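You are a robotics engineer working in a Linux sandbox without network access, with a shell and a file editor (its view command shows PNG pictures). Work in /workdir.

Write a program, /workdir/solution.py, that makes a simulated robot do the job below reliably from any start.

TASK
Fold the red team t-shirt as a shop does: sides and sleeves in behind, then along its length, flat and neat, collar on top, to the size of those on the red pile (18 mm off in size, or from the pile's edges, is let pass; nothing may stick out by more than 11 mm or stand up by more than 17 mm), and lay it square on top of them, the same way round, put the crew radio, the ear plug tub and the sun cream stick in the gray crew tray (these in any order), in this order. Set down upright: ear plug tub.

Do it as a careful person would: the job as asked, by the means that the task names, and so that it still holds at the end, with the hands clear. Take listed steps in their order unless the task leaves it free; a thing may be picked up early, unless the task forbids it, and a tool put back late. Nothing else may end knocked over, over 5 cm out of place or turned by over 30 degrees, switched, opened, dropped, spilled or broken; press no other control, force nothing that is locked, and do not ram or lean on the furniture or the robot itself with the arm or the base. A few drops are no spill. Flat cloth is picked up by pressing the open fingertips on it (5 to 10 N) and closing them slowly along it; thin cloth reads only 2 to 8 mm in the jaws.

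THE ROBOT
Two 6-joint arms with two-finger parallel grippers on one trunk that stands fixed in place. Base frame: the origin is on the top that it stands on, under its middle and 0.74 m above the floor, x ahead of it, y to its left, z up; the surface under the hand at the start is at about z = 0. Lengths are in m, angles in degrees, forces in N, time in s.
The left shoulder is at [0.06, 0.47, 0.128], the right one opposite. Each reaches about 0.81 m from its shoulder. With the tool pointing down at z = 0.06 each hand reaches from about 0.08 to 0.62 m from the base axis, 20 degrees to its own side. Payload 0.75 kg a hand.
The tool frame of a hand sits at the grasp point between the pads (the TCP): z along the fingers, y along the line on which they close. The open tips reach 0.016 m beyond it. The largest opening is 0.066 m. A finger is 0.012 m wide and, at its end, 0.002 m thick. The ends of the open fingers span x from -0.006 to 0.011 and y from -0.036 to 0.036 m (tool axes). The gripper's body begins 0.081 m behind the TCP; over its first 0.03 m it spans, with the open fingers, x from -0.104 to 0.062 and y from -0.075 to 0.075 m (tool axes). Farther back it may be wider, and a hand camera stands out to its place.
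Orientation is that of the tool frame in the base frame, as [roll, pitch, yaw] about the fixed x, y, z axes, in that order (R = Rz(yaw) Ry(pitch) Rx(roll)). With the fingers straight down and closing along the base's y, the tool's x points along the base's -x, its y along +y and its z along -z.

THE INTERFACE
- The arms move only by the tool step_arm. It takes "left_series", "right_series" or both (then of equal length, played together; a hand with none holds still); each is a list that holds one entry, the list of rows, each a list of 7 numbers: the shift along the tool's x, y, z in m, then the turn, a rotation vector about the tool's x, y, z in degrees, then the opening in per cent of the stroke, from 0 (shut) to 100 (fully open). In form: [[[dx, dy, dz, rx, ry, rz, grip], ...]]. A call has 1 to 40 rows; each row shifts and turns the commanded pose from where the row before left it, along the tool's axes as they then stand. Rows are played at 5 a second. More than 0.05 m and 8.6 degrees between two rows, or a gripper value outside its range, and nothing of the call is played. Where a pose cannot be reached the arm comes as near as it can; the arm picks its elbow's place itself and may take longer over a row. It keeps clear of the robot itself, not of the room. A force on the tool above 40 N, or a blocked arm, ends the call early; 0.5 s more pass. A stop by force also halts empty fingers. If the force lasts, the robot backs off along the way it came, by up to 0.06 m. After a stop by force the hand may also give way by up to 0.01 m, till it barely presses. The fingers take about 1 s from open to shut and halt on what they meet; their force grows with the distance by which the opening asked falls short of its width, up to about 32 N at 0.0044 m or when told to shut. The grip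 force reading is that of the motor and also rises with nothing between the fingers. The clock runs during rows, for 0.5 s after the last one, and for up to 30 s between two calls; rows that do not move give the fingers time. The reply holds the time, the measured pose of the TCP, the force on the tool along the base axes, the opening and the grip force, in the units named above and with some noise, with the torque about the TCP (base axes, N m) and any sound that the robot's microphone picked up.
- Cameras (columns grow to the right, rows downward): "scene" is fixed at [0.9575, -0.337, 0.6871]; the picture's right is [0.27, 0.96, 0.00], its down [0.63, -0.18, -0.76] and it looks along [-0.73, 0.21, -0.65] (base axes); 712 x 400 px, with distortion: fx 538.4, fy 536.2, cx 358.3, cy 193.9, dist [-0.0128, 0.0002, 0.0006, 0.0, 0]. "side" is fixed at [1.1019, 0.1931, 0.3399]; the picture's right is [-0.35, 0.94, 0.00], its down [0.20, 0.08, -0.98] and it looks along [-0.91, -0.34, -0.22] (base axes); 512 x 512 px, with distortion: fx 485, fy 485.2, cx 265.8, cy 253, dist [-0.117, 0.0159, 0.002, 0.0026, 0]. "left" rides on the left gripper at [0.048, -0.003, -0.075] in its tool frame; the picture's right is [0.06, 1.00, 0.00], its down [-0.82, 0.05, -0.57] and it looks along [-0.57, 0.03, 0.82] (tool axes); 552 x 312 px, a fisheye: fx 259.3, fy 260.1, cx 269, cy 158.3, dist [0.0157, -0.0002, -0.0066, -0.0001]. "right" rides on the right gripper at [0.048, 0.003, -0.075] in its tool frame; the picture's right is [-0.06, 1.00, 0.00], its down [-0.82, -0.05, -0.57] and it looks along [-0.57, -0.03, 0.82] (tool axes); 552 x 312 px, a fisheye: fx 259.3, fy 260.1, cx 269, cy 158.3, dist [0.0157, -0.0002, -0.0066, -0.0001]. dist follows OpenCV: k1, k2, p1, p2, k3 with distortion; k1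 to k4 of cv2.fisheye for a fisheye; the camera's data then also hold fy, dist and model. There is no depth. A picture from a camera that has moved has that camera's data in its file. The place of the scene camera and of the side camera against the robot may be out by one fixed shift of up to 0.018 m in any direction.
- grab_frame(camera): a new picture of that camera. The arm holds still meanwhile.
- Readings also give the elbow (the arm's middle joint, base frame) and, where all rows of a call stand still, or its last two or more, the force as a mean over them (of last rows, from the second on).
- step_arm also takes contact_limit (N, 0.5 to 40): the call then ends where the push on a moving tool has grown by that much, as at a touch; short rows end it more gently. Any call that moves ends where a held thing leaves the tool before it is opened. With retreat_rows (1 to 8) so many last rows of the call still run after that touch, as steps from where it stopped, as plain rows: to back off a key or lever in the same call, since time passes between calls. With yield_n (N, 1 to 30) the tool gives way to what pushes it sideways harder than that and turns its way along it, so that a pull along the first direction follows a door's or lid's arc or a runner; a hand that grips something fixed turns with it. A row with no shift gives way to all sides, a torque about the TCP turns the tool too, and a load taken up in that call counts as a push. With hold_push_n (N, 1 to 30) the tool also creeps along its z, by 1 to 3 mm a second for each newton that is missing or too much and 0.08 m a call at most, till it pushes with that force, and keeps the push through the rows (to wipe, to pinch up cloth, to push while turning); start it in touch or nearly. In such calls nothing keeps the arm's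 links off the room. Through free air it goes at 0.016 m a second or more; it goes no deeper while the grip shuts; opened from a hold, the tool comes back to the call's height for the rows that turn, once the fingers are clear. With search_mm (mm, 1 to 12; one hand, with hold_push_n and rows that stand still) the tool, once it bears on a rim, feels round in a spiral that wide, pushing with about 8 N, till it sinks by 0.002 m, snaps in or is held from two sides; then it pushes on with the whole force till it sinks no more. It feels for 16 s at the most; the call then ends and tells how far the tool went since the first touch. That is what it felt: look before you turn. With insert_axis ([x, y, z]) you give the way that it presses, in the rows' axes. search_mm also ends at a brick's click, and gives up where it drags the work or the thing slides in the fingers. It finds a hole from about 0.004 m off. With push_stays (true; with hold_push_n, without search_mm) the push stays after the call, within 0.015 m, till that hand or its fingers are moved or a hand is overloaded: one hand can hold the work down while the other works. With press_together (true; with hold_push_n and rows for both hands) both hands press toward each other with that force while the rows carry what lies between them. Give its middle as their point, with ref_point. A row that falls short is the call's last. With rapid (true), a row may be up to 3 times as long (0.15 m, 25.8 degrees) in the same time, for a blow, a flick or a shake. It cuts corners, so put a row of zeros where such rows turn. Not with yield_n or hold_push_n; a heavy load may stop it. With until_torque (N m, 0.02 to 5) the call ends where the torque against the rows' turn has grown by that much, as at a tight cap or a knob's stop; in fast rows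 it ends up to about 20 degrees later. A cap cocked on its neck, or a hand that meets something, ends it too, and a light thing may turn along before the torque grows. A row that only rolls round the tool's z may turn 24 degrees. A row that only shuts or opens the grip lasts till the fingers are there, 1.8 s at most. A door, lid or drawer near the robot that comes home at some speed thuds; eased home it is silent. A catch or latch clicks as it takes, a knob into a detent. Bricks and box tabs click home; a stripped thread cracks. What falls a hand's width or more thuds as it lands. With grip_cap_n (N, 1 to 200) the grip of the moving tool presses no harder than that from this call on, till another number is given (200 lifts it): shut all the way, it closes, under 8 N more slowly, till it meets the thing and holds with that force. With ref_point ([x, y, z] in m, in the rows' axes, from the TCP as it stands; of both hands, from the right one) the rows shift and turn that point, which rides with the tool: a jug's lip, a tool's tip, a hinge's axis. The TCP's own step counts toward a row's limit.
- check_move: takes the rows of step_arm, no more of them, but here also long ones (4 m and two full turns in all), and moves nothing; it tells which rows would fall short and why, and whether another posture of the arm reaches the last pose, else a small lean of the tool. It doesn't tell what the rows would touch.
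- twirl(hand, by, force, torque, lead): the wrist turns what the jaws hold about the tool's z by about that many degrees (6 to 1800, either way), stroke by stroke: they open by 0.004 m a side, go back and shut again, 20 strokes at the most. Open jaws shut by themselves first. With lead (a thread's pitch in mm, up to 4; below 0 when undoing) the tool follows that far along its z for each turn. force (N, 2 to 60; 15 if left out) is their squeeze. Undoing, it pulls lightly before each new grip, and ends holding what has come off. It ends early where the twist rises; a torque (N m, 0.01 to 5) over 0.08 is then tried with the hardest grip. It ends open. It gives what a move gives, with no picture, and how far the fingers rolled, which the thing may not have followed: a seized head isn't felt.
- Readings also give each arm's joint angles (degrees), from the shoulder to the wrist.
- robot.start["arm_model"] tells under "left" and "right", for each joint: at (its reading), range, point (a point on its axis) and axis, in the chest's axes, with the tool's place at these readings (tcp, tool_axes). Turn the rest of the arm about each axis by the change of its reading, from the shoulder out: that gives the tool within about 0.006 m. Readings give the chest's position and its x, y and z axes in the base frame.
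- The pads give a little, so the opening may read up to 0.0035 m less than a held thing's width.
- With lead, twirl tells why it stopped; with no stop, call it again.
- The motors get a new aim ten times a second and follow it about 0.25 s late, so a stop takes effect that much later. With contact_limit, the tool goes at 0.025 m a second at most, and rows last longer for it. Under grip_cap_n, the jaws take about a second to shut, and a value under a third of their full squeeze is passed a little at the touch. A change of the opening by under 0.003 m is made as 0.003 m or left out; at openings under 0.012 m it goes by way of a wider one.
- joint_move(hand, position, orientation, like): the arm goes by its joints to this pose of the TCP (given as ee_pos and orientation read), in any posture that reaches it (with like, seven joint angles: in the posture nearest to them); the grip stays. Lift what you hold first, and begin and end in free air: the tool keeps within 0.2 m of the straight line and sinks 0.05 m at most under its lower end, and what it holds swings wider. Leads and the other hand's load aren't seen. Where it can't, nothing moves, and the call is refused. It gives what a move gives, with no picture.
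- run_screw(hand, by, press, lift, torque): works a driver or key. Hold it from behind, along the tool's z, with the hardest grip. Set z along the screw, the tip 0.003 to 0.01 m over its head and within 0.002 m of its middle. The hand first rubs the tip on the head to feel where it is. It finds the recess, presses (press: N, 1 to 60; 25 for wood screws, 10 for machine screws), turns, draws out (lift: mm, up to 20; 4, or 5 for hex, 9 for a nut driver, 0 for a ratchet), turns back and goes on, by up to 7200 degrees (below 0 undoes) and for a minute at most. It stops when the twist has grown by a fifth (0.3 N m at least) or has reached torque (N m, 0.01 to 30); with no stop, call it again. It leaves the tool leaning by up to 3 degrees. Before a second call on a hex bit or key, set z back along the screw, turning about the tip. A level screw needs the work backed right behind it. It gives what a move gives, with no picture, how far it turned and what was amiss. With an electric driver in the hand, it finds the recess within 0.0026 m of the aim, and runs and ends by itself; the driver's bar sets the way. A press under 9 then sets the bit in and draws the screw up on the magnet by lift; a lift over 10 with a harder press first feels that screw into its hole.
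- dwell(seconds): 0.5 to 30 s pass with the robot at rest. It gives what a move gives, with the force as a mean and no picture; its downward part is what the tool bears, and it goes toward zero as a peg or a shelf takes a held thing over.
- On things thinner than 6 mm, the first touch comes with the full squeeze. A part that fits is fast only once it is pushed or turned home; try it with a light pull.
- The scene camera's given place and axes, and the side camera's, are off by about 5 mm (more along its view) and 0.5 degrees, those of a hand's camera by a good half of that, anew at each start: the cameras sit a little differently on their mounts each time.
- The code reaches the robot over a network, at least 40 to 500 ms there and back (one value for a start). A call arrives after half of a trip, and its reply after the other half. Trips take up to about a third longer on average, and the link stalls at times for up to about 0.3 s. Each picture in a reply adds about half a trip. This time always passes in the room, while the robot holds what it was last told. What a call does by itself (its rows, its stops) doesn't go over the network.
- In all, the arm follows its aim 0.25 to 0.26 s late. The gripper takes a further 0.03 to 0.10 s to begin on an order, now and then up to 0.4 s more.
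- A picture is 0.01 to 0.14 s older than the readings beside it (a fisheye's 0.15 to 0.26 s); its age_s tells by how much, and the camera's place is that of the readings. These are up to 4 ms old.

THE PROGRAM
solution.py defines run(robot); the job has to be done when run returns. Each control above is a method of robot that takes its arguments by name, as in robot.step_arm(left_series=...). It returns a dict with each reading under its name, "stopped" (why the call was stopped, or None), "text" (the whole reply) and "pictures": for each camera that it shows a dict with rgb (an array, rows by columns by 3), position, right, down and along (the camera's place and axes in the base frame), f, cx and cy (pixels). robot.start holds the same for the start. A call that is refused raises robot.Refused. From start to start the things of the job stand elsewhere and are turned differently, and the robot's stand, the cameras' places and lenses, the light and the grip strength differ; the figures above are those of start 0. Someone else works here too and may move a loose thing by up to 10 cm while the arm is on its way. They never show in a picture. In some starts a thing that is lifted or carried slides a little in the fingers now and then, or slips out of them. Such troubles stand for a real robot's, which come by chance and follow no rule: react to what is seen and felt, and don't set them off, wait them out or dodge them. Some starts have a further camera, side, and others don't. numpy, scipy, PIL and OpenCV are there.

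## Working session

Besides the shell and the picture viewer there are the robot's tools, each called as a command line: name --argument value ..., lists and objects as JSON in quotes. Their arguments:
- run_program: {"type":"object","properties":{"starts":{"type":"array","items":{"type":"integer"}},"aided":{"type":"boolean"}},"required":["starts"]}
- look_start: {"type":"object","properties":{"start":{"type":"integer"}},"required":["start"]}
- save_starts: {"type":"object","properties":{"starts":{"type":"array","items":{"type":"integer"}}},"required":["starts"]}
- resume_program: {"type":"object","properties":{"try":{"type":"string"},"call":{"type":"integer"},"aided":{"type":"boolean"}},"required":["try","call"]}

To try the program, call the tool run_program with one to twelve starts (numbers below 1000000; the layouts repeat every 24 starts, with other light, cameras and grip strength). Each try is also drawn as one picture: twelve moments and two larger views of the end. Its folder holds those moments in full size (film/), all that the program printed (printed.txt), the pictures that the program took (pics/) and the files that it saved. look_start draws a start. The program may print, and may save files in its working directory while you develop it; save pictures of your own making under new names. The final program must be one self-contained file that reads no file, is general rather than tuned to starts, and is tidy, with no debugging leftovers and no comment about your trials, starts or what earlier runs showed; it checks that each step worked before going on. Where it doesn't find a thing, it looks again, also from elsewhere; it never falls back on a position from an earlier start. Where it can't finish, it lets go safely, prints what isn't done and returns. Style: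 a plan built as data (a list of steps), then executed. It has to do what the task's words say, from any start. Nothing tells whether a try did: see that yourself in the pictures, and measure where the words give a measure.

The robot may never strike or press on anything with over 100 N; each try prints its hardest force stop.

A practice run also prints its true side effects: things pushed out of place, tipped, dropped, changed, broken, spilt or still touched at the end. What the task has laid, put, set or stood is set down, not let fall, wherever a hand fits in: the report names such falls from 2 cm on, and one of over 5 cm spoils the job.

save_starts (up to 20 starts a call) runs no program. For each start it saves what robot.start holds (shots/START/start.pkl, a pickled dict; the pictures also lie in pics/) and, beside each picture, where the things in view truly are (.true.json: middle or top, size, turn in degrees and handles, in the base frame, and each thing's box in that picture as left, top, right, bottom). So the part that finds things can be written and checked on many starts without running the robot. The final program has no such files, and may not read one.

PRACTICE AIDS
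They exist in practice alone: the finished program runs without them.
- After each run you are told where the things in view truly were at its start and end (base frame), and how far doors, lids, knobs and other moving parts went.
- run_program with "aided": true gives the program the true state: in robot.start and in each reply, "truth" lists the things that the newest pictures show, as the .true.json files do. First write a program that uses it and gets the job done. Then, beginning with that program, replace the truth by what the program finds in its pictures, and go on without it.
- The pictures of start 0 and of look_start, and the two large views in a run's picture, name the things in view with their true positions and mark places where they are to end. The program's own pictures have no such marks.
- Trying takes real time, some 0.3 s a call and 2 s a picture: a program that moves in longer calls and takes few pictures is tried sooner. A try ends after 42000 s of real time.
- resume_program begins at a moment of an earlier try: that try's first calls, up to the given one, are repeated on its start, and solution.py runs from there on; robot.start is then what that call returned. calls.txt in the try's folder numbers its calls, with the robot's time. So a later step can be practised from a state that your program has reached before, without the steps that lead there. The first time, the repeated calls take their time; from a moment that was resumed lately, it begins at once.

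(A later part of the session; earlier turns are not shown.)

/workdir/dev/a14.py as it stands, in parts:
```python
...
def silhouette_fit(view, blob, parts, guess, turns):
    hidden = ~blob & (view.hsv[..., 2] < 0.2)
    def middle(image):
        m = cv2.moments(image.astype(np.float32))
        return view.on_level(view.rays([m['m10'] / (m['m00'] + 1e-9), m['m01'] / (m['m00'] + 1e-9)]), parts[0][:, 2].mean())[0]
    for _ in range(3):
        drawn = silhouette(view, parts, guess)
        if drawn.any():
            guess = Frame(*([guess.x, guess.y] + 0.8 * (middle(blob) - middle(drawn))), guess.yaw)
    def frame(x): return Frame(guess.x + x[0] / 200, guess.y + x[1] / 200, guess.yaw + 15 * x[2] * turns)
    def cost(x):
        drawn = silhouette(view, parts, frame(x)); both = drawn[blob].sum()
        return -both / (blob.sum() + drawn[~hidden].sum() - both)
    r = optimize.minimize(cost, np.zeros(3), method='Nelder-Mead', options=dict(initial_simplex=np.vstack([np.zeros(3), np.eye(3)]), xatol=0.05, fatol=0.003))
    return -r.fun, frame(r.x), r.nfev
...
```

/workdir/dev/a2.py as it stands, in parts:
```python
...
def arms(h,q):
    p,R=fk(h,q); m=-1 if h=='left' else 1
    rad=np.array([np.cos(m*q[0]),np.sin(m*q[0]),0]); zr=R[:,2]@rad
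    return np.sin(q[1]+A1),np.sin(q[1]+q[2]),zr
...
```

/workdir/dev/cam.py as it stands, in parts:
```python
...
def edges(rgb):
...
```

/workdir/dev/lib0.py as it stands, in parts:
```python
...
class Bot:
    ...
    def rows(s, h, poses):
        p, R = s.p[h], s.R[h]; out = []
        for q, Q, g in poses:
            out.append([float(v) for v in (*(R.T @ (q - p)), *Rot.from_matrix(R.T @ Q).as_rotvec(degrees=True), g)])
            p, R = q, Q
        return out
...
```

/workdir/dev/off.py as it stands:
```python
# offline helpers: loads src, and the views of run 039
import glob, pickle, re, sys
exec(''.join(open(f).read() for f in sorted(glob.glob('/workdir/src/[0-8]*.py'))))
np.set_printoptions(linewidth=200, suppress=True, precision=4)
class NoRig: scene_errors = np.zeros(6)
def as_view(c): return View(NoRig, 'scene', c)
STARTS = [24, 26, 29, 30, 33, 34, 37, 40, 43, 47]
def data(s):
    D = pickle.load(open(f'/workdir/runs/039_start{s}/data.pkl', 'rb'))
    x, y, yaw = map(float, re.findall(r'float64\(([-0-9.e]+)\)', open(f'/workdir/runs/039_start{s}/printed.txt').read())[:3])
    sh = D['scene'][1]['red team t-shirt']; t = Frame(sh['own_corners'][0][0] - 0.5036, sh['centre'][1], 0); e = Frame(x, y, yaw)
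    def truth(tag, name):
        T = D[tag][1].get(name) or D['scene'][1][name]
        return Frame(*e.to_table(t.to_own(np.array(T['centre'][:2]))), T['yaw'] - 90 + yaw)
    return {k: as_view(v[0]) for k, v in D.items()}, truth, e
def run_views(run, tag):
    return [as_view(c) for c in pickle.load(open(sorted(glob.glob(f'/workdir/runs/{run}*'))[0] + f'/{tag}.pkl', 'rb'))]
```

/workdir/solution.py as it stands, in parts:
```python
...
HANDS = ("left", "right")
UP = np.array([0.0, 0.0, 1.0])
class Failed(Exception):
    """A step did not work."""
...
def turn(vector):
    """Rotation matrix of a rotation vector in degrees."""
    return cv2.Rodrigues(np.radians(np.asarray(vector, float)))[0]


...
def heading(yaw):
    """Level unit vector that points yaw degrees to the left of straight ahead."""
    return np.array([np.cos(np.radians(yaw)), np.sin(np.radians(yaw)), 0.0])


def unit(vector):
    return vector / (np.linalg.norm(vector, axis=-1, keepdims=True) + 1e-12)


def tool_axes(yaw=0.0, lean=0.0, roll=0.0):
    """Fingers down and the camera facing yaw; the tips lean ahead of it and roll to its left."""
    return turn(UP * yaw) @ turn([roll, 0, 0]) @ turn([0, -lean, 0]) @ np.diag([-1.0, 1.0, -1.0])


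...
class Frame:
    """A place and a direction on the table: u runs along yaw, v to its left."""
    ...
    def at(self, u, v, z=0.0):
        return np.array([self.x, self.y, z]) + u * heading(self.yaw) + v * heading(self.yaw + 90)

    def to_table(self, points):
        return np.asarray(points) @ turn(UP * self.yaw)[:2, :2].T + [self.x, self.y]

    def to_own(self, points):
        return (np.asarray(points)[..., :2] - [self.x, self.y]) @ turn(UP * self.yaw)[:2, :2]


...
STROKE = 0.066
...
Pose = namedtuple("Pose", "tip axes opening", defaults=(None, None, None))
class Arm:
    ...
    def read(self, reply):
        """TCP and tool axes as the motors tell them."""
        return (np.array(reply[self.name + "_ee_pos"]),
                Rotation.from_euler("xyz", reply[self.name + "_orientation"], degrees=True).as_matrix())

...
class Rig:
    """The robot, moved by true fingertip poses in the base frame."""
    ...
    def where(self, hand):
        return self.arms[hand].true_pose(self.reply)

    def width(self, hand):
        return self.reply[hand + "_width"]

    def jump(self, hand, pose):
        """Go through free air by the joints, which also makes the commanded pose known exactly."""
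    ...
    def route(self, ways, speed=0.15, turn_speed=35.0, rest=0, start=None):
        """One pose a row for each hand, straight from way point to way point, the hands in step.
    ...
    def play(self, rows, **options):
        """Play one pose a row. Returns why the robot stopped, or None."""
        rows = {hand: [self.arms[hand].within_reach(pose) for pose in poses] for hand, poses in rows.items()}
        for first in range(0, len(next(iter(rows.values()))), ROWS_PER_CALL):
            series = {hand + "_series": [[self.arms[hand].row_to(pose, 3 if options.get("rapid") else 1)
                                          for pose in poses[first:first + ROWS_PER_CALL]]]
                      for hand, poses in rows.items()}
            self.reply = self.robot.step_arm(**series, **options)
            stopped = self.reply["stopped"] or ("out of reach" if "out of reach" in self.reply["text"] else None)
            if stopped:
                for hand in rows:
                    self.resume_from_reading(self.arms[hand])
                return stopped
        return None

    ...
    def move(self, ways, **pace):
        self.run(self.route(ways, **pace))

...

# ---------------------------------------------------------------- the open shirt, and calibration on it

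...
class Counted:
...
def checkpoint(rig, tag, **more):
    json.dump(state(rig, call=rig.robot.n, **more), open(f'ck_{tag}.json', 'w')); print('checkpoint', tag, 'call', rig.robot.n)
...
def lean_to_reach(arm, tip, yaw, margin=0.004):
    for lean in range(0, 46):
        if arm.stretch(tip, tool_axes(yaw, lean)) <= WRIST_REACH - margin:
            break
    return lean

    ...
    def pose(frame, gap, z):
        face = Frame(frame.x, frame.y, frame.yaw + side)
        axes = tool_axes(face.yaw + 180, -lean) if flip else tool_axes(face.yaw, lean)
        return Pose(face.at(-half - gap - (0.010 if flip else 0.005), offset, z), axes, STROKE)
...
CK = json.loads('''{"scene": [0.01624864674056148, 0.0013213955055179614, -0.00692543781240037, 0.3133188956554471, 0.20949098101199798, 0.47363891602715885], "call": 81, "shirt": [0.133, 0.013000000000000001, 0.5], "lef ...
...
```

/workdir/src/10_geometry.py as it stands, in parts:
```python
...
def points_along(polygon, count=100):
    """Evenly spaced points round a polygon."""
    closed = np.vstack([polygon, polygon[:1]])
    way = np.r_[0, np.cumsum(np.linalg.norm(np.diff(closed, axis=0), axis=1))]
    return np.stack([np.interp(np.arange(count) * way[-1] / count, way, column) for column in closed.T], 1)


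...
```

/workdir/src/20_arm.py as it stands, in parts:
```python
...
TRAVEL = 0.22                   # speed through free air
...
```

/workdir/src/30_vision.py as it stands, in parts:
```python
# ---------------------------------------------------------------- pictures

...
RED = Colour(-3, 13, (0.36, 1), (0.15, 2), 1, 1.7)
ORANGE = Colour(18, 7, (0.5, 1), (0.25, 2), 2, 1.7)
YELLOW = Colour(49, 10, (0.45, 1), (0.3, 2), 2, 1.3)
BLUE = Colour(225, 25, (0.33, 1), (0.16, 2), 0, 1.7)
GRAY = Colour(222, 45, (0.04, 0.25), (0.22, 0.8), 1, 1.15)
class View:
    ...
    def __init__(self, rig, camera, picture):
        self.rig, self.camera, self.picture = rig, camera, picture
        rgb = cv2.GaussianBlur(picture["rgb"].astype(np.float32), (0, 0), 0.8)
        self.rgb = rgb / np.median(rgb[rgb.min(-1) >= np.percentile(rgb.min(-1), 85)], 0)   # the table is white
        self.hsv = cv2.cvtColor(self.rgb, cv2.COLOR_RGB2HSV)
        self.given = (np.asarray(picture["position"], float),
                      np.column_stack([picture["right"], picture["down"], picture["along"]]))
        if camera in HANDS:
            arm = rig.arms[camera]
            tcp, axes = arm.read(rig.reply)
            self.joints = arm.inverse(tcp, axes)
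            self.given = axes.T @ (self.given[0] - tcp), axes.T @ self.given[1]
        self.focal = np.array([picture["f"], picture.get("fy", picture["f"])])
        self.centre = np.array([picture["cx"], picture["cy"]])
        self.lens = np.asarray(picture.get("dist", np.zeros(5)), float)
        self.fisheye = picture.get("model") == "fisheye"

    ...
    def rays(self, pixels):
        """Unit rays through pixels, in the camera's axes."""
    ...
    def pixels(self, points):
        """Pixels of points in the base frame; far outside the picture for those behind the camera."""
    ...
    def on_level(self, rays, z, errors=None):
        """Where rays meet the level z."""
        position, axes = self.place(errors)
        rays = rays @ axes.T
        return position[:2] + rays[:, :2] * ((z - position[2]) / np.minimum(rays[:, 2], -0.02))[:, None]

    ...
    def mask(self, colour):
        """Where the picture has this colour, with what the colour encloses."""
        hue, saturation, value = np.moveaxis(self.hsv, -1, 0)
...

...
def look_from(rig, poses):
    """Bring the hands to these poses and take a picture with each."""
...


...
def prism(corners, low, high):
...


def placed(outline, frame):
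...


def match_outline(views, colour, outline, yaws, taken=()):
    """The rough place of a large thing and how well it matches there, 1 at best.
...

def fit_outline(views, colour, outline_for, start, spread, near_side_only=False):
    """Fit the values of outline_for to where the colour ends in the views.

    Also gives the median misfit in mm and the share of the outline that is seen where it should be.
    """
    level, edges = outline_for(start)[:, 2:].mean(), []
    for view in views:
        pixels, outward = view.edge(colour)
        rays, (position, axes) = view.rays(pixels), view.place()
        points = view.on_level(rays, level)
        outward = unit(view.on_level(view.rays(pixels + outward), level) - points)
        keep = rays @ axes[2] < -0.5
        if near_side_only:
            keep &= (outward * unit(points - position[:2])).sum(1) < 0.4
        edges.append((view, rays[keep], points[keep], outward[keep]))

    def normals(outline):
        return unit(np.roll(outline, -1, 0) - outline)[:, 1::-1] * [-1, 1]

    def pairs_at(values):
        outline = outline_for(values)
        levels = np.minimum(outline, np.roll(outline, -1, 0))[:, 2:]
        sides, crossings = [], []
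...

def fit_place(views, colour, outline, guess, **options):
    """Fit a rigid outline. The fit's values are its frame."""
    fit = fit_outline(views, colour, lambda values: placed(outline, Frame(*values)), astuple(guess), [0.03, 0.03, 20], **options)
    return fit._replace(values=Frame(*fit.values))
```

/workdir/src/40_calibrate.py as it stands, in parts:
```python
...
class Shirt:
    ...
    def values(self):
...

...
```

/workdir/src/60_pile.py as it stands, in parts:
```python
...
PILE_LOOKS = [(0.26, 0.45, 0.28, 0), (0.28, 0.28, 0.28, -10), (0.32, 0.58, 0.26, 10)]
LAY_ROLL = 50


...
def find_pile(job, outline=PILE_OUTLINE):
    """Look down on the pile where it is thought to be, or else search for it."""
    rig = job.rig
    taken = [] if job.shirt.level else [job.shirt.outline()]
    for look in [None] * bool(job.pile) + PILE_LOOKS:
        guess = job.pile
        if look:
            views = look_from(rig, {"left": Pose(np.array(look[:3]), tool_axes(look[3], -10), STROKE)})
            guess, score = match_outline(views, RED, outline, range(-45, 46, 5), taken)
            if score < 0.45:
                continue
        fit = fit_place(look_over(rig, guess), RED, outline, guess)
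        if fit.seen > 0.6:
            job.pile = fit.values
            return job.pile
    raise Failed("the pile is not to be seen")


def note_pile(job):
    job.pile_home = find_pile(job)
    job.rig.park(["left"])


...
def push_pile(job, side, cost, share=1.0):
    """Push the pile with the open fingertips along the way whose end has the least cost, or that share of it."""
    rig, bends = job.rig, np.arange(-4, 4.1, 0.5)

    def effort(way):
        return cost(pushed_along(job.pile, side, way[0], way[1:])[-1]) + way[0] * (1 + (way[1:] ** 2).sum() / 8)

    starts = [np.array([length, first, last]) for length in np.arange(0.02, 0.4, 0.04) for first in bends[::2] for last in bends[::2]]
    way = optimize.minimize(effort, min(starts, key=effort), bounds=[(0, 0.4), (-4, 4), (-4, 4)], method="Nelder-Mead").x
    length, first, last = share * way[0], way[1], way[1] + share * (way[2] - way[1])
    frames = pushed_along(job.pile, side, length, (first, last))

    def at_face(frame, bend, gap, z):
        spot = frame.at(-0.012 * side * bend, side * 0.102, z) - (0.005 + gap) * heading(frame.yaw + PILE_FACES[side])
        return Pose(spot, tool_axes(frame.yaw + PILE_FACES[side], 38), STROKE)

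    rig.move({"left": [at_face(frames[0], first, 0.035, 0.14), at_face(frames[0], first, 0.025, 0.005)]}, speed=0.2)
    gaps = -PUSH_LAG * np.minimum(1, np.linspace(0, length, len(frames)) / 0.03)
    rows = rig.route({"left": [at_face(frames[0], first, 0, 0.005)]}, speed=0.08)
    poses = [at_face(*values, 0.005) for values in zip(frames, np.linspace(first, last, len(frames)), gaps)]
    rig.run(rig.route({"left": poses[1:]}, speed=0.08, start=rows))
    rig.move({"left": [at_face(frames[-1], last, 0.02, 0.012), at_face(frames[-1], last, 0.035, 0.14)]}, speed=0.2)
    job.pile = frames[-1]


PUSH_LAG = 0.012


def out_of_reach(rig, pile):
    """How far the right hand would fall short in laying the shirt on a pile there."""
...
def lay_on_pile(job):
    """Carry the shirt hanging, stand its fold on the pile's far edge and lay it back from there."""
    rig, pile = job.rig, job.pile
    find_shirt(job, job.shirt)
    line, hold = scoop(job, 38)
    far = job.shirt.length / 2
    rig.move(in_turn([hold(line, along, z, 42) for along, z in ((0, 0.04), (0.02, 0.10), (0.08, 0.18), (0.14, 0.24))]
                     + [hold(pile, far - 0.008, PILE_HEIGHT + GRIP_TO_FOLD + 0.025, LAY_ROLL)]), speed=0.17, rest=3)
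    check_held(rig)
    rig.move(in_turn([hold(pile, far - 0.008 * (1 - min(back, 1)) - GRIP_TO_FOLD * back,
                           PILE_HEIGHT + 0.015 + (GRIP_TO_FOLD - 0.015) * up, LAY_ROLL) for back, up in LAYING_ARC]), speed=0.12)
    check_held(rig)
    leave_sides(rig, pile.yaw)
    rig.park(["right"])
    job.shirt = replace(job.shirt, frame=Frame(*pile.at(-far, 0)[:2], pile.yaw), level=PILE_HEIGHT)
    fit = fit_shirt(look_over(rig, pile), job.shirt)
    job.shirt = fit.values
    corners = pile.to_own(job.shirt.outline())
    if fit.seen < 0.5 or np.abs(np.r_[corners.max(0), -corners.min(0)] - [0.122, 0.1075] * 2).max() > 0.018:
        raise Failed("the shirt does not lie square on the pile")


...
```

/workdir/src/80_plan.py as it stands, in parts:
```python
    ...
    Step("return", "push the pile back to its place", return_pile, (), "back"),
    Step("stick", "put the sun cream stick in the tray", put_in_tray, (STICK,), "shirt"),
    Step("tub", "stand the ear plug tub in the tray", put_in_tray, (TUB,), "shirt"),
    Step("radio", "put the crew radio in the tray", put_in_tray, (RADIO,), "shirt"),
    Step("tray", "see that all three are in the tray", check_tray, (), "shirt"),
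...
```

```bash
cd /workdir && cat > src/70_tray.py <<'EOF'
# ---------------------------------------------------------------- the things for the tray

# A way in which a thing can rest: the corners of its coloured body and of its white cap, if it has one.
# What is not round from above has its length along u. grip_z is that of the fingertips over its foot.
Shape = namedtuple("Shape", "solids round grip_z")
# The slot is its place in the tray, whose u points away from the robot.
Thing = namedtuple("Thing", "name colour width force slot shapes")
Place = namedtuple("Place", "frame shape")


def rounded_box(half_length, half_width, corner):
    return np.array([(u * (half_length - corner * a), v * (half_width - corner * b))
                     for u, v in ((1, 1), (1, -1), (-1, -1), (-1, 1)) for a, b in ((1, 0), (0, 1))[::u * v]])


def solid(corners, low, high):
    return np.array([(*corner[:2], z) for corner in corners for z in (low, high)])


def capped_cylinder(radius, cap_radius, cap_z, height, grip_z):
    """Its shapes, upright and lying."""
    circle = np.array([heading(angle) for angle in range(0, 360, 15)])
    solids = [solid(radius * circle, 0, cap_z), solid(cap_radius * circle, cap_z, height)]
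    return [Shape(solids, True, grip_z), Shape([s[:, ::-1] + [-height / 2, 0, cap_radius] for s in solids], False, 0.005)]


STICK = Thing("sun cream stick", ORANGE, 0.035, 12, (-0.045, -0.048), capped_cylinder(0.017, 0.018, 0.054, 0.07, 0.022))
TUB = Thing("ear plug tub", BLUE, 0.041, 12, (0.042, -0.044), capped_cylinder(0.0197, 0.021, 0.029, 0.045, 0.012))
RADIO = Thing("crew radio", YELLOW, 0.052, 18, (0, 0.032), [Shape([solid(rounded_box(0.045, 0.026, 0.006), 0.002, 0.027)], False, 0.005)])
THINGS = (STICK, TUB, RADIO)
TRAY_OUTLINE = prism(rounded_box(0.089, 0.089, 0.008), 0.026, 0.03)
TRAY_HEIGHT, TRAY_FLOOR, TRAY_INSIDE = 0.03, 0.004, 0.087
TRAY_LOOKS = [(0.26, -0.35, 0.28, 0, -10), (0.40, -0.30, 0.26, 0, 0), (0.30, -0.15, 0.28, 0, -10),
              (0.32, -0.50, 0.28, 0, -10), (0.44, -0.48, 0.24, 80, 0), (0.16, -0.30, 0.26, 0, -10)]


def solids_at(place):
    return [np.c_[place.frame.to_table(points[:, :2]), points[:, 2]] for points in place.shape.solids]


def top_of(place):
    return max(points[:, 2].max() for points in place.shape.solids)


def silhouette(view, place):
    """How much of each pixel a thing's coloured body would cover."""
    canvas = np.zeros(2 * np.array(view.rgb.shape[:2]), np.uint8)
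    for points, shade in sorted(zip(solids_at(place), (255, 0)), key=lambda s: -np.linalg.norm(s[0].mean(0) - view.place()[0])):
        cv2.fillConvexPoly(canvas, cv2.convexHull(np.round(32 * view.pixels(points) + 8).astype(np.int32)), shade, shift=4)
    return cv2.resize(canvas, view.rgb.shape[1::-1], interpolation=cv2.INTER_AREA) / np.float32(255)


def fit_silhouette(view, patch, shape, yaw):
    """The place at which the shape covers a patch of the picture best, and how well, 1 at best."""
    open_to_view = patch | (view.hsv[..., 2] > 0.2)

    def middle(image):
        return view.on_level(view.rays(ndimage.center_of_mass(image)[::-1]), shape.solids[0][:, 2].mean())[0]

    spot = target = middle(patch)
    for _ in range(3):
        drawn = silhouette(view, Place(Frame(*spot, yaw), shape))
        if drawn.any():
            spot = spot + 0.8 * (target - middle(drawn))

    def place(x):
        return Place(Frame(*(spot + x[:2] / 200), yaw + (0 if shape.round else 15 * x[2])), shape)

    def misfit(x):
        drawn = silhouette(view, place(x))
        return -drawn[patch].sum() / (patch.sum() + drawn[open_to_view].sum() - drawn[patch].sum())

    best = optimize.minimize(misfit, np.zeros(3), method="Nelder-Mead",
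                             options={"initial_simplex": np.eye(4, 3), "xatol": 0.05, "fatol": 0.003})
    return place(best.x), -best.fun


def spot_thing(view, thing):
    """Where and how the thing rests in this view, or None."""
    labels, count = ndimage.label(view.mask(thing.colour))
    patches = []
    for patch in (labels == label for label in range(1, count + 1)):
        points = view.on_level(view.rays(np.argwhere(patch)[:, ::-1]), 0.02)
        if len(points) > 50 and np.ptp(points, axis=0).max() < 0.15 and np.linalg.norm(points.mean(0) - [0.3, -0.3]) < 0.45:
            patches.append(patch)
    fits = []
    for shape in thing.shapes:
        yaws = [0] if shape.round else range(0, 180 * len(shape.solids), 60)
        fits += [fit_silhouette(view, patch, shape, yaw) for patch in patches for yaw in yaws]
        if any(match > 0.8 for _, match in fits):
            break
    return max((fit for fit in fits if fit[1] > 0.6), key=lambda fit: fit[1], default=[None])[0]


def spot_tray(view):
    rough, score = match_outline([view], GRAY, TRAY_OUTLINE, range(-45, 45, 5))
    fit = fit_place([view], GRAY, TRAY_OUTLINE, rough)
    return fit.values if score > 0.5 and fit.seen > 0.55 else None


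def survey(job, sought):
    """Look from one place after another till the tray and the sought thing have been seen."""
    job.tray = job.places[sought.name] = None
    for x, y, z, yaw, lean in TRAY_LOOKS:
        view, = look_from(job.rig, {"right": Pose(np.array([x, y, z]), tool_axes(yaw, lean), STROKE)})
        job.tray = job.tray or spot_tray(view)
        for thing in THINGS:
            job.places[thing.name] = spot_thing(view, thing) or job.places.get(thing.name)
        if job.tray and job.places[sought.name]:
            return job.places[sought.name]
    raise Failed(f"the {sought.name if job.tray else 'tray'} is not to be seen")


def in_tray(job, place):
    return np.abs(job.tray.to_own(np.vstack(solids_at(place)))).max() < TRAY_INSIDE


def obstacles(job, thing):
    """Points round the tray and round each of the other things, with their heights."""
    others = [job.places[other.name] for other in THINGS if other is not thing and job.places.get(other.name)]
    return [(points_along(placed(TRAY_OUTLINE, job.tray)[:, :2]), TRAY_HEIGHT)] + [
        (points_along(cv2.convexHull(np.vstack(solids_at(place))[:, :2].astype(np.float32))[:, 0], 30), top_of(place) + TRAY_FLOOR)
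        for place in others]


def gap(points, others):
    return np.linalg.norm(points[:, None, :2] - others[:, :2], axis=-1).min()


def hand_yaw(job, thing, place):
    """The yaw at which the open fingers have most room round the thing, and the hand reaches it well."""
    arm, frame = job.rig.arms["right"], place.frame
    if not place.shape.round:
        return (frame.yaw + 70) % 180 - 70

    def merit(yaw):
        fingers = Frame(frame.x, frame.y, yaw).to_table([(0, 0.036), (0, -0.036), (0, 0.052), (0, -0.052)])
        room = min(0.022, *(gap(fingers, points) for points, _ in obstacles(job, thing)))
        return room - arm.lean_to_reach(frame.at(0, 0, 0.04), yaw) / 3000 - abs(yaw - 15) / 3e4
    return max(range(-60, 91, 10), key=merit)


def holds(rig, thing):
    return -0.007 < rig.width("right") - thing.width < 0.005


def take(job, thing):
    """Grip the thing, once a last look from close by has it where it was.

    Gives the hand's pose as it would be with the thing on the bare table, or None.
    """
    rig, arm, place = job.rig, job.rig.arms["right"], job.places[thing.name]
    for _ in range(4):
        yaw = hand_yaw(job, thing, place)
        lean = arm.lean_to_reach(place.frame.at(0, 0, 0.04), yaw)
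        above = Pose(place.frame.at(0, 0, max(top_of(place) + 0.03, 0.09)) - 0.035 * heading(yaw), tool_axes(yaw, lean), STROKE)
        rig.move({"right": [above._replace(tip=above.tip + 0.03 * UP)]}, speed=TRAVEL)
        expected, place = place, spot_thing(*look_from(rig, {"right": above}), thing)
        if not place:
            return None
        job.places[thing.name] = place
        if np.linalg.norm(place.frame.at(0, 0) - expected.frame.at(0, 0)) < 0.015 and place.shape is expected.shape:
            break
    yaw = yaw if place.shape.round else hand_yaw(job, thing, place)
    floor = TRAY_FLOOR if in_tray(job, place) else 0
    axes = tool_axes(yaw, lean)
    grip = Pose(place.frame.at(0, 0, floor + place.shape.grip_z) + (0.002 + 0.012 * np.tan(np.radians(lean))) * heading(yaw), axes, STROKE)
    rig.move({"right": [grip._replace(tip=grip.tip + (top_of(place) + 0.015 - place.shape.grip_z) * UP), grip]}, speed=0.07, rest=1)
    rig.run({"right": [grip._replace(opening=0)] * 3}, grip_cap_n=thing.force)
    return grip._replace(tip=grip.tip - floor * UP, opening=0) if holds(rig, thing) else None


def set_down(job, thing, grip):
    """Carry the thing just high enough to its slot, and set it on the tray's floor."""
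    rig, place = job.rig, job.places[thing.name]
    slot = Frame(*job.tray.at(*thing.slot)[:2], job.tray.yaw)
    rotation = turn(UP * (hand_yaw(job, thing, place._replace(frame=slot)) - np.degrees(np.arctan2(-grip.axes[0, 1], grip.axes[1, 1]))))
    goal = Pose(slot.at(0, 0, TRAY_FLOOR) + rotation @ (grip.tip - place.frame.at(0, 0)), rotation @ grip.axes, 0)
    way = np.linspace(place.frame.at(0, 0), slot.at(0, 0), 20)
    lift = 0.016 + max([TRAY_HEIGHT] + [height for points, height in obstacles(job, thing) if gap(way, points) < thing.width / 2 + 0.014])
    rig.move({"right": [grip._replace(tip=grip.tip + lift * UP)]}, speed=0.08)
    rig.move({"right": [goal._replace(tip=goal.tip + (lift - TRAY_FLOOR) * UP)]}, speed=0.12, rest=1)
    if holds(rig, thing):
        rig.move({"right": [goal._replace(tip=goal.tip - 0.002 * UP)]}, speed=0.05, rest=2)


def raise_hand(rig, hand):
    """Open the fingers just enough and go straight up."""
    arm = rig.arms[hand]
    rig.move({hand: [Pose(None, None, max(arm.pose.opening, min(rig.width(hand) + 0.018, STROKE)))]}, rest=2)
    rig.move({hand: [Pose(np.array([*arm.pose.tip[:2], max(arm.pose.tip[2], 0.12)]))]}, speed=0.12)


def put_in_tray(job, thing):
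    rig = job.rig
    for _ in range(6):
        if in_tray(job, survey(job, thing)):
            return
        try:
            grip = take(job, thing)
            if grip:
                set_down(job, thing, grip)
            raise_hand(rig, "right")
        except Failed as trouble:
            print(f"{thing.name}: {trouble}; trying again")
            raise_hand(rig, "right")
            rig.jump("right", rig.arms["right"].rest_pose)
    raise Failed(f"the {thing.name} does not stay in the fingers or in the tray")


def check_tray(job):
    for thing in THINGS:
        put_in_tray(job, thing)


EOF
python3 - <<'EOF'
import re
s=open('/workdir/src/30_vision.py').read()
s=s.replace("def fit_outline(views, colour, outline_for, start, spread, near_side_only=False):","def fit_outline(views, colour, outline_for, start, spread):")
s=s.replace("""        if near_side_only:
            keep &= (outward * unit(points - position[:2])).sum(1) < 0.4
""","")
s=s.replace("rays, (position, axes) = view.rays(pixels), view.place()","rays = view.rays(pixels)").replace("keep = rays @ axes[2] < -0.5","keep = rays @ view.place()[1][2] < -0.5")
s=s.replace("def fit_place(views, colour, outline, guess, **options):","def fit_place(views, colour, outline, guess):").replace("[0.03, 0.03, 20], **options)","[0.03, 0.03, 20])")
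open('/workdir/src/30_vision.py','w').write(s)
s=open('/workdir/src/60_pile.py').read()
s=s.replace("\n\nPUSH_LAG = 0.012\n","").replace("LAY_ROLL = 50\n","PUSH_LAG = 0.012                # by which the pile trails the fingertips\nLAY_ROLL = 50\n")
open('/workdir/src/60_pile.py','w').write(s)
EOF
cat > src/90_run.py <<'EOF'
def let_go(rig):
    """Lower what the hands hold, open them and bring them clear."""
    for hand, arm in rig.arms.items():
        try:
            if arm.pose.opening == 0 and rig.width(hand) >= CLOTH_IN_JAWS:
                rig.play(rig.route({hand: [Pose(arm.pose.tip * [1, 1, 0] + 0.01 * UP)]}, speed=0.05), contact_limit=12)
            raise_hand(rig, hand)
            rig.jump(hand, arm.rest_pose)
        except (Failed, rig.robot.Refused) as trouble:
            print(f"The {hand} hand could not be brought clear: {trouble}")


def run(robot):
    job, done = Job(Rig(robot)), {None}
    for step in PLAN:
        if step.needs not in done:
            print(f"Not done: {step.what}")
            continue
        try:
            step.action(job, *step.arguments)
            done.add(step.name)
        except (Failed, robot.Refused) as trouble:
            print(f"Not done: {step.what} ({trouble})")
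            let_go(job.rig)
EOF
cat > dev/runner.py <<'EOF'

# ======================= dev runner =======================
import pickle, json, time, sys
from numpy import array
np.set_printoptions(linewidth=200, suppress=True, precision=4)
T0 = time.time(); VIEWS = []; CK = None; ONLY = None; STOP = None; SNAP = True; VERBOSE = True
def P(*a): print(*a, flush=True)
def mm(x): return np.round(np.asarray(x, float) * 1e3).astype(int).tolist()
def fr(f): return f'({f.x*1e3:.0f},{f.y*1e3:.0f},{f.yaw:.1f})' if f else 'None'
def sh(s): return f'{fr(s.frame)} len {s.length*1e3:.0f} skew {s.skew*1e3:.0f} ' + ' '.join(f'{k}:{mm(v)}' for k, v in s.edges.items())
class Counted:
    def __init__(s, robot, n=0): s._r = robot; s.n = n; s.start = robot.start; s.Refused = robot.Refused; s.truth = robot.start.get('truth')
    def __getattr__(s, name):
        f = getattr(s._r, name)
        def g(*a, **k):
            s.n += 1
            try: r = f(*a, **k)
            except s._r.Refused as e: P('   REFUSED', name, e); raise
            if r.get('truth'): s.truth = r['truth']
            if r.get('stopped') or 'out of reach' in r['text']: P('   STOP', s.n, name, r.get('stopped'), '|', r['text'][:300].replace('\n', ' '))
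            if r.get('sound') or r.get('heard'): P('   SOUND', s.n, r.get('sound') or r.get('heard'))
            return r
        return g
def say(rig, tag, hands=HANDS):
    L = rig.reply
    P(f"   {tag} #{rig.robot.n} t={L['time_s']:.1f} " + ' | '.join(f"{h[0]} {mm(rig.where(h).tip)} e{mm(rig.where(h).tip-rig.arms[h].pose.tip)} F{np.round(L[h+'_ft_force']).astype(int).tolist()} w{L[h+'_width']*1e3:.1f}" for h in hands))
def _wrap():
    g = globals()
    look0, play0, fs0, fp0, st0, mo0 = Rig.look, Rig.play, g['fit_shirt'], g['fit_place'], g['spot_thing'], g['match_outline']
    def look(rig, camera):
        v = look0(rig, camera); p, A = v.place(); c = dict(v.picture); c['position'] = p; c['right'], c['down'], c['along'] = A.T; c['name'] = camera; c['truth'] = rig.robot.truth; c['call'] = rig.robot.n
        VIEWS.append(c); return v
    def play(rig, rows, **o):
        r = play0(rig, rows, **o)
        if VERBOSE and min(p[-1].tip[2] for p in rows.values()) < 0.075 or any(rig.arms[h].pose.opening == 0 for h in rows): say(rig, sys._getframe(3).f_code.co_name[:10] if sys._getframe(2).f_code.co_name == 'move' else sys._getframe(2).f_code.co_name[:10], list(rows))
        return r
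    def fs(views, guess):
        f = fs0(views, guess); P(f'   shirt guess {sh(guess)}\n   shirt fit   {sh(f.values)} misfit {f.misfit:.1f} seen {f.seen:.2f} [view {len(VIEWS)-1}]'); return f
    def fp(views, colour, outline, guess):
        f = fp0(views, colour, outline, guess); P(f"   {'pile' if colour is RED else 'tray'} guess {fr(guess)} fit {fr(f.values)} misfit {f.misfit:.1f} seen {f.seen:.2f} [view {len(VIEWS)-1}]"); return f
    def st(view, thing):
        r = st0(view, thing); P(f"   spot {thing.name} {fr(r.frame) + ('' if r.shape is thing.shapes[0] else ' LYING') if r else None} [view {len(VIEWS)-1}]"); return r
    def mo(*a, **k):
        r = mo0(*a, **k); P(f'   match {fr(r[0])} {r[1]:.2f}'); return r
    Rig.look, Rig.play, g['fit_shirt'], g['fit_place'], g['spot_thing'], g['match_outline'] = look, play, fs, fp, st, mo
def snap(rig, cams=('scene', 'side')):
    for c in cams:
        if c in rig.robot.start['pictures'] or c == 'scene':
            try: rig.look(c)
            except rig.robot.Refused: pass
def save(job, name, done):
    rig = job.rig
    with np.printoptions(precision=17, suppress=False):
        d = dict(call=rig.robot.n, done=sorted(x for x in done if x), scene=rig.scene_errors.tolist(), job={k: repr(getattr(job, k)) for k in ('shirt', 'pile', 'pile_home')})
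    for h, a in rig.arms.items():
        d[h] = dict(errors=a.errors.tolist(), aim=[x.tolist() for x in a.aim], pose=[a.pose.tip.tolist(), a.pose.axes.tolist(), float(a.pose.opening)], trend=a.trend.tolist())
    json.dump(d, open(f'ck_{name}.json', 'w'))
def load(job, d):
    rig = job.rig; rig.scene_errors = np.array(d['scene'])
    for h, a in rig.arms.items():
        e = d[h]; a.errors = np.array(e['errors']); a.aim = tuple(np.array(x) for x in e['aim']); a.pose = Pose(np.array(e['pose'][0]), np.array(e['pose'][1]), e['pose'][2]); a.trend = np.array(e['trend'])
    for k, v in d['job'].items(): setattr(job, k, eval(v))
def truths(rig):
    for t in rig.robot.truth or []:
        if t['name'] == 'red team t-shirt': P('   TRUE shirt corners', [mm(p) for p in t['corners']], 'own', [mm(p) for p in t['own_corners']], 'neck', mm(t['neck']), 'top', t['top_z'])
        elif any(k in t['name'] for k in ('folded', 'pile', 'tray', 'radio', 'tub', 'stick')) and 'centre' in t: P('   TRUE', t['name'], mm(t['centre']), t.get('yaw'), t.get('tilt', ''))
def run(robot):
    _wrap()
    job, done = Job(Rig(Counted(robot, CK['call'] if CK else 0))), {None}
    if CK: load(job, CK); done |= set(CK['done'])
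    for step in PLAN:
        if step.name in done or (ONLY and step.name not in ONLY): continue
        if step.needs not in done and not ONLY: P('Not done:', step.what); continue
        P(f"== {step.name} t={job.rig.reply['time_s']:.0f} real={time.time()-T0:.0f} call={job.rig.robot.n}"); VIEWS.clear(); ok = True
        try:
            step.action(job, *step.arguments); done.add(step.name)
        except (Failed, robot.Refused) as trouble:
            P(f'Not done: {step.what} ({trouble})'); ok = False; snap(job.rig); let_go(job.rig)
        finally:
            if SNAP and step.name not in ('shirt', 'pile', 'stick', 'tub', 'radio'): snap(job.rig); truths(job.rig)
            pickle.dump(VIEWS, open(step.name + '.pkl', 'wb')); save(job, step.name, done)
        if step.name == 'shirt' and ok: P('   open shirt', sh(job.shirt))
        if step.name == STOP or (not ok and STOP): break
    P(f"== end t={job.rig.reply['time_s']:.0f} real={time.time()-T0:.0f} call={job.rig.robot.n}")
EOF
cat > dev/b.sh <<'EOF'
#!/bin/bash
# b.sh 'settings' [checkpoint.json] [extra.py]
cd /workdir
cat src/[0-9]*.py dev/runner.py > solution.py
if [ -n "$2" ]; then echo "CK = json.loads(r'''$(cat $2)''')" >> solution.py; python3 -c "import json;print('resume at call',json.load(open('$2'))['call'])"; fi
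echo "$1" >> solution.py
if [ -n "$3" ]; then cat $3 >> solution.py; fi
python3 -m py_compile solution.py; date
EOF
cat > dev/a13.py <<'EOF'
exec(open('/workdir/dev/off.py').read())
import time
def err(F,T): return np.round(np.r_[1e3*T.to_own(F.at(0,0)),(F.yaw-T.yaw+90)%180-90],1) if F else None
for s in STARTS:
    V,truth,e=data(s); t=time.time(); print('start',s, [err(spot_tray(V[tag]),truth(tag,'gray crew tray')) for tag in ('s0','s1','s2')])
    for th,k in ((STICK,'stick'),(TUB,'tub'),(RADIO,'radio')):
        out=[]
        for tag in ('s0','s1','s2',k+'1',k+'2'):
            T=truth(tag,th.name)
            if th is RADIO: T=Frame(*T.at(0.013,0)[:2],T.yaw)
            else: T.yaw=0
            p=spot_thing(V[tag],th); x=err(p and p.frame,T); out.append(str(x if x is None or th is RADIO else x[:2])+('L' if p and p.shape is not th.shapes[0] else ''))
        print('  ',k,*out)
    print('  ',round(time.time()-t,1))
EOF
python3 dev/a13.py; python3 - <<'EOF'
import pickle
d=pickle.load(open('/workdir/shots/0/start.pkl','rb')); print(d.keys())
import json,glob
for t in json.load(open(sorted(glob.glob('/workdir/shots/0/pics/*scene*.true.json'))[0])): print(t)
EOF
```

```text
start 24 [array([-1.9,  0.8,  0.2]), None, array([-1.9, -8.8, -0.2])]
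   stick [-0.1 -0.7] [-0.6 -0.1] [-1.8  2.1] [-0.5  0.8] [-1.3  1.1]
   tub [0.5 1.3] [-0.1  1.7] [-0.5  4.1] [-0.3  1. ] [-0.6  1.3]
   radio [3.4 1.2 3.8] None [ 0.7  5.6 -1.3] [0.7 0.7 0.7] [0.2 1.  0.4]
   2.0
start 26 [array([-2.1,  1.3,  0.4]), None, array([-3. ,  2.8, -0.2])]
   stick [1.7 1.7] [-1.2  1.3] [-1.1  4.7] [-0.5  0.9] [-1.9  1.1]
   tub [-0.3  0.7] [-1.9  1.1] None [-1.3  1.7] None
   radio [0.8 2.5 2.9] [-2.6  0.8 -0.5] [-2.5  5.5  1.9] [0.  0.8 0.8] [-0.8  1.2  0.1]
   1.7
start 29 [array([-1.8,  0.3, -0.1]), None, array([ 0.3, -1.9, -0.8])]
   stick [0.2 0.6] [-1.3 -0. ] [-0.7  2.4] [-0.2  1. ] [-0.9  1.3]
   tub [-0.4  0.2] [-1.6 -0.1] [-0.8  2.7] [-1.1  0.8] None
   radio [ 2.1  1.1 -0.7] [0.6 1.5 0.8] [1.5 3.8 0.7] [ 1.6  1.1 -0.5] [ 0.5  1.6 -0.3]
   1.5
start 30 [array([-1.6,  1.4,  0.4]), None, array([-2.7,  1. , -0.5])]
   stick [1.1 0.4] [-1.5  0.1] [-2.8  3.1] [-1.1  1.3] [-2.2  1.3]
   tub [0.4 1.2] [-2.2  1.1] [-3.1  4.8] [-1.7  1. ] [-2.1  0.8]
   radio [0.6 1.6 2.1] [ 0.3  2.3 -0.3] [-1.6  5.   0.8] [ 0.8 -0.   0.4] [-0.2 -0.1 -0.1]
   1.3
start 33 [array([-3.9,  0.3, -0.5]), array([-3.7,  0.9, -0.2]), array([-1.9, -8.1,  0. ])]
   stick [ 0.1 -0.9] [-0.1 -0.4] [-0.1  1.8] [-0.2  0.4] [-0.7  1. ]
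   tub [-0.6 -0.5] [-1.8 -0.1] [-1.6  2.1] [-1.3  0.4] [-1.7  0.7]
   radio [4.2 0.6 3.4] [ 4.6 -4.4 14.4] None [1.4 1.1 1.1] [ 0.9  0.7 -0.5]
   1.5
start 34 [array([-2.5,  1.1,  0.2]), None, array([-3. , -0.6, -0.1])]
   stick [ 2.  -0.7] [ 0.5 -0.7] [-1.4  2.6] [-0.1  0.2] [-1.8  0.6]
   tub [-0.2  1.6] [-1.6  0.9] [-2.2  3.3] [-0.8  0.9] [-1.7  0.1]
   radio [4.6 3.2 2. ] None [ 0.2  6.8 -1.5] [1.  1.4 0.1] [ 0.3  1.6 -0.6]
   1.7
start 37 [array([-2.8,  0.5, -0.2]), array([-2.7,  0.6, -0. ]), array([-2.2, -0.6,  0.1])]
   stick [ 2.5 -0.5] [ 0.6 -0.8] [-0.1  2.2] [0.4 0.4] [-0.4  0.7]
   tub [1.2 1.8] [-0.4  1.1] [-1.1  4. ] [-1.1  0.5] [-1.4  0.9]
   radio [4.2 2.1 2.3] None [2.3 6.3 0.1] [ 1.4  1.  -0.4] [ 0.   1.1 -0.4]
   1.5
start 40 [array([-2.2, -1.1, -0.9]), None, array([-0.5, -0.7, -1.1])]
   stick [-0.5 -1.5] [-0.3 -1.1] [-0.6  0.4] [-0.1  0.4] [-0.4  0.5]
   tub [-0.6 -0.8] [-0.8  0. ] None [-1.1  0.3] [-1.4  1. ]
   radio None [-0.6 -0.3  2. ] [-2.1  3.9  0.9] [ 1.  -0.2 -0.4] [ 0.6  0.8 -0.1]
   1.9
start 43 [array([-3.5, -0.1, -0.2]), array([-3.4,  0.4, -0. ]), array([-1.8,  0.4, -0.1])]
   stick [-0.4 -0.5] [-1.8 -0.5] [-1.2  2. ] [-1.3  0.9] [-1.7  1.2]
   tub [-0.7  0.5] [-1.6  0.7] [-0.9  2.7] [-1.6  0.9] [-1.6  1.4]
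   radio [1.7 1.1 2.5] None [2.6 4.3 1.9] [ 1.3  0.8 -0.5] [ 0.8  1.2 -0.6]
   1.2
start 47 [array([-4.5,  1.5, -0.1]), array([-3.7,  1.6,  0. ]), array([-3. , -7.5, -0. ])]
   stick [-0.6 -0.4] [-1.9  0.3] [-2.2  2.7] [-2.  1.] [-2.9  1.1]
   tub [-0.2  0.6] [-1.6  0.7] [-2.   3.3] [-1.8  0.5] None
   radio [3.6 2.5 6. ] None [-1.8  7.   1.8] [0.3 0.2 0.8] [-1.6  0.6  0.8]
   2.2
dict_keys(['stopped', 'text', 'time_s', 'left_ee_pos', 'left_orientation', 'left_ft_force', 'left_wrist_torque', 'left_width', 'left_grip_force', 'left_joint angles', 'left_elbow', 'right_ee_pos', 'right_orientation', 'right_ft_force', 'right_wrist_torque', 'right_width', 'right_grip_force', 'right_joint angles', 'right_elbow', 'chest position', 'chest axes', 'pictures', 'arm_model'])
time_s
things
```

```bash
cd /workdir && dev/b.sh "ONLY=['shirt','pile','stick','tub','radio','tray']"
```

```text
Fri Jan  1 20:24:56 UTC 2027
```

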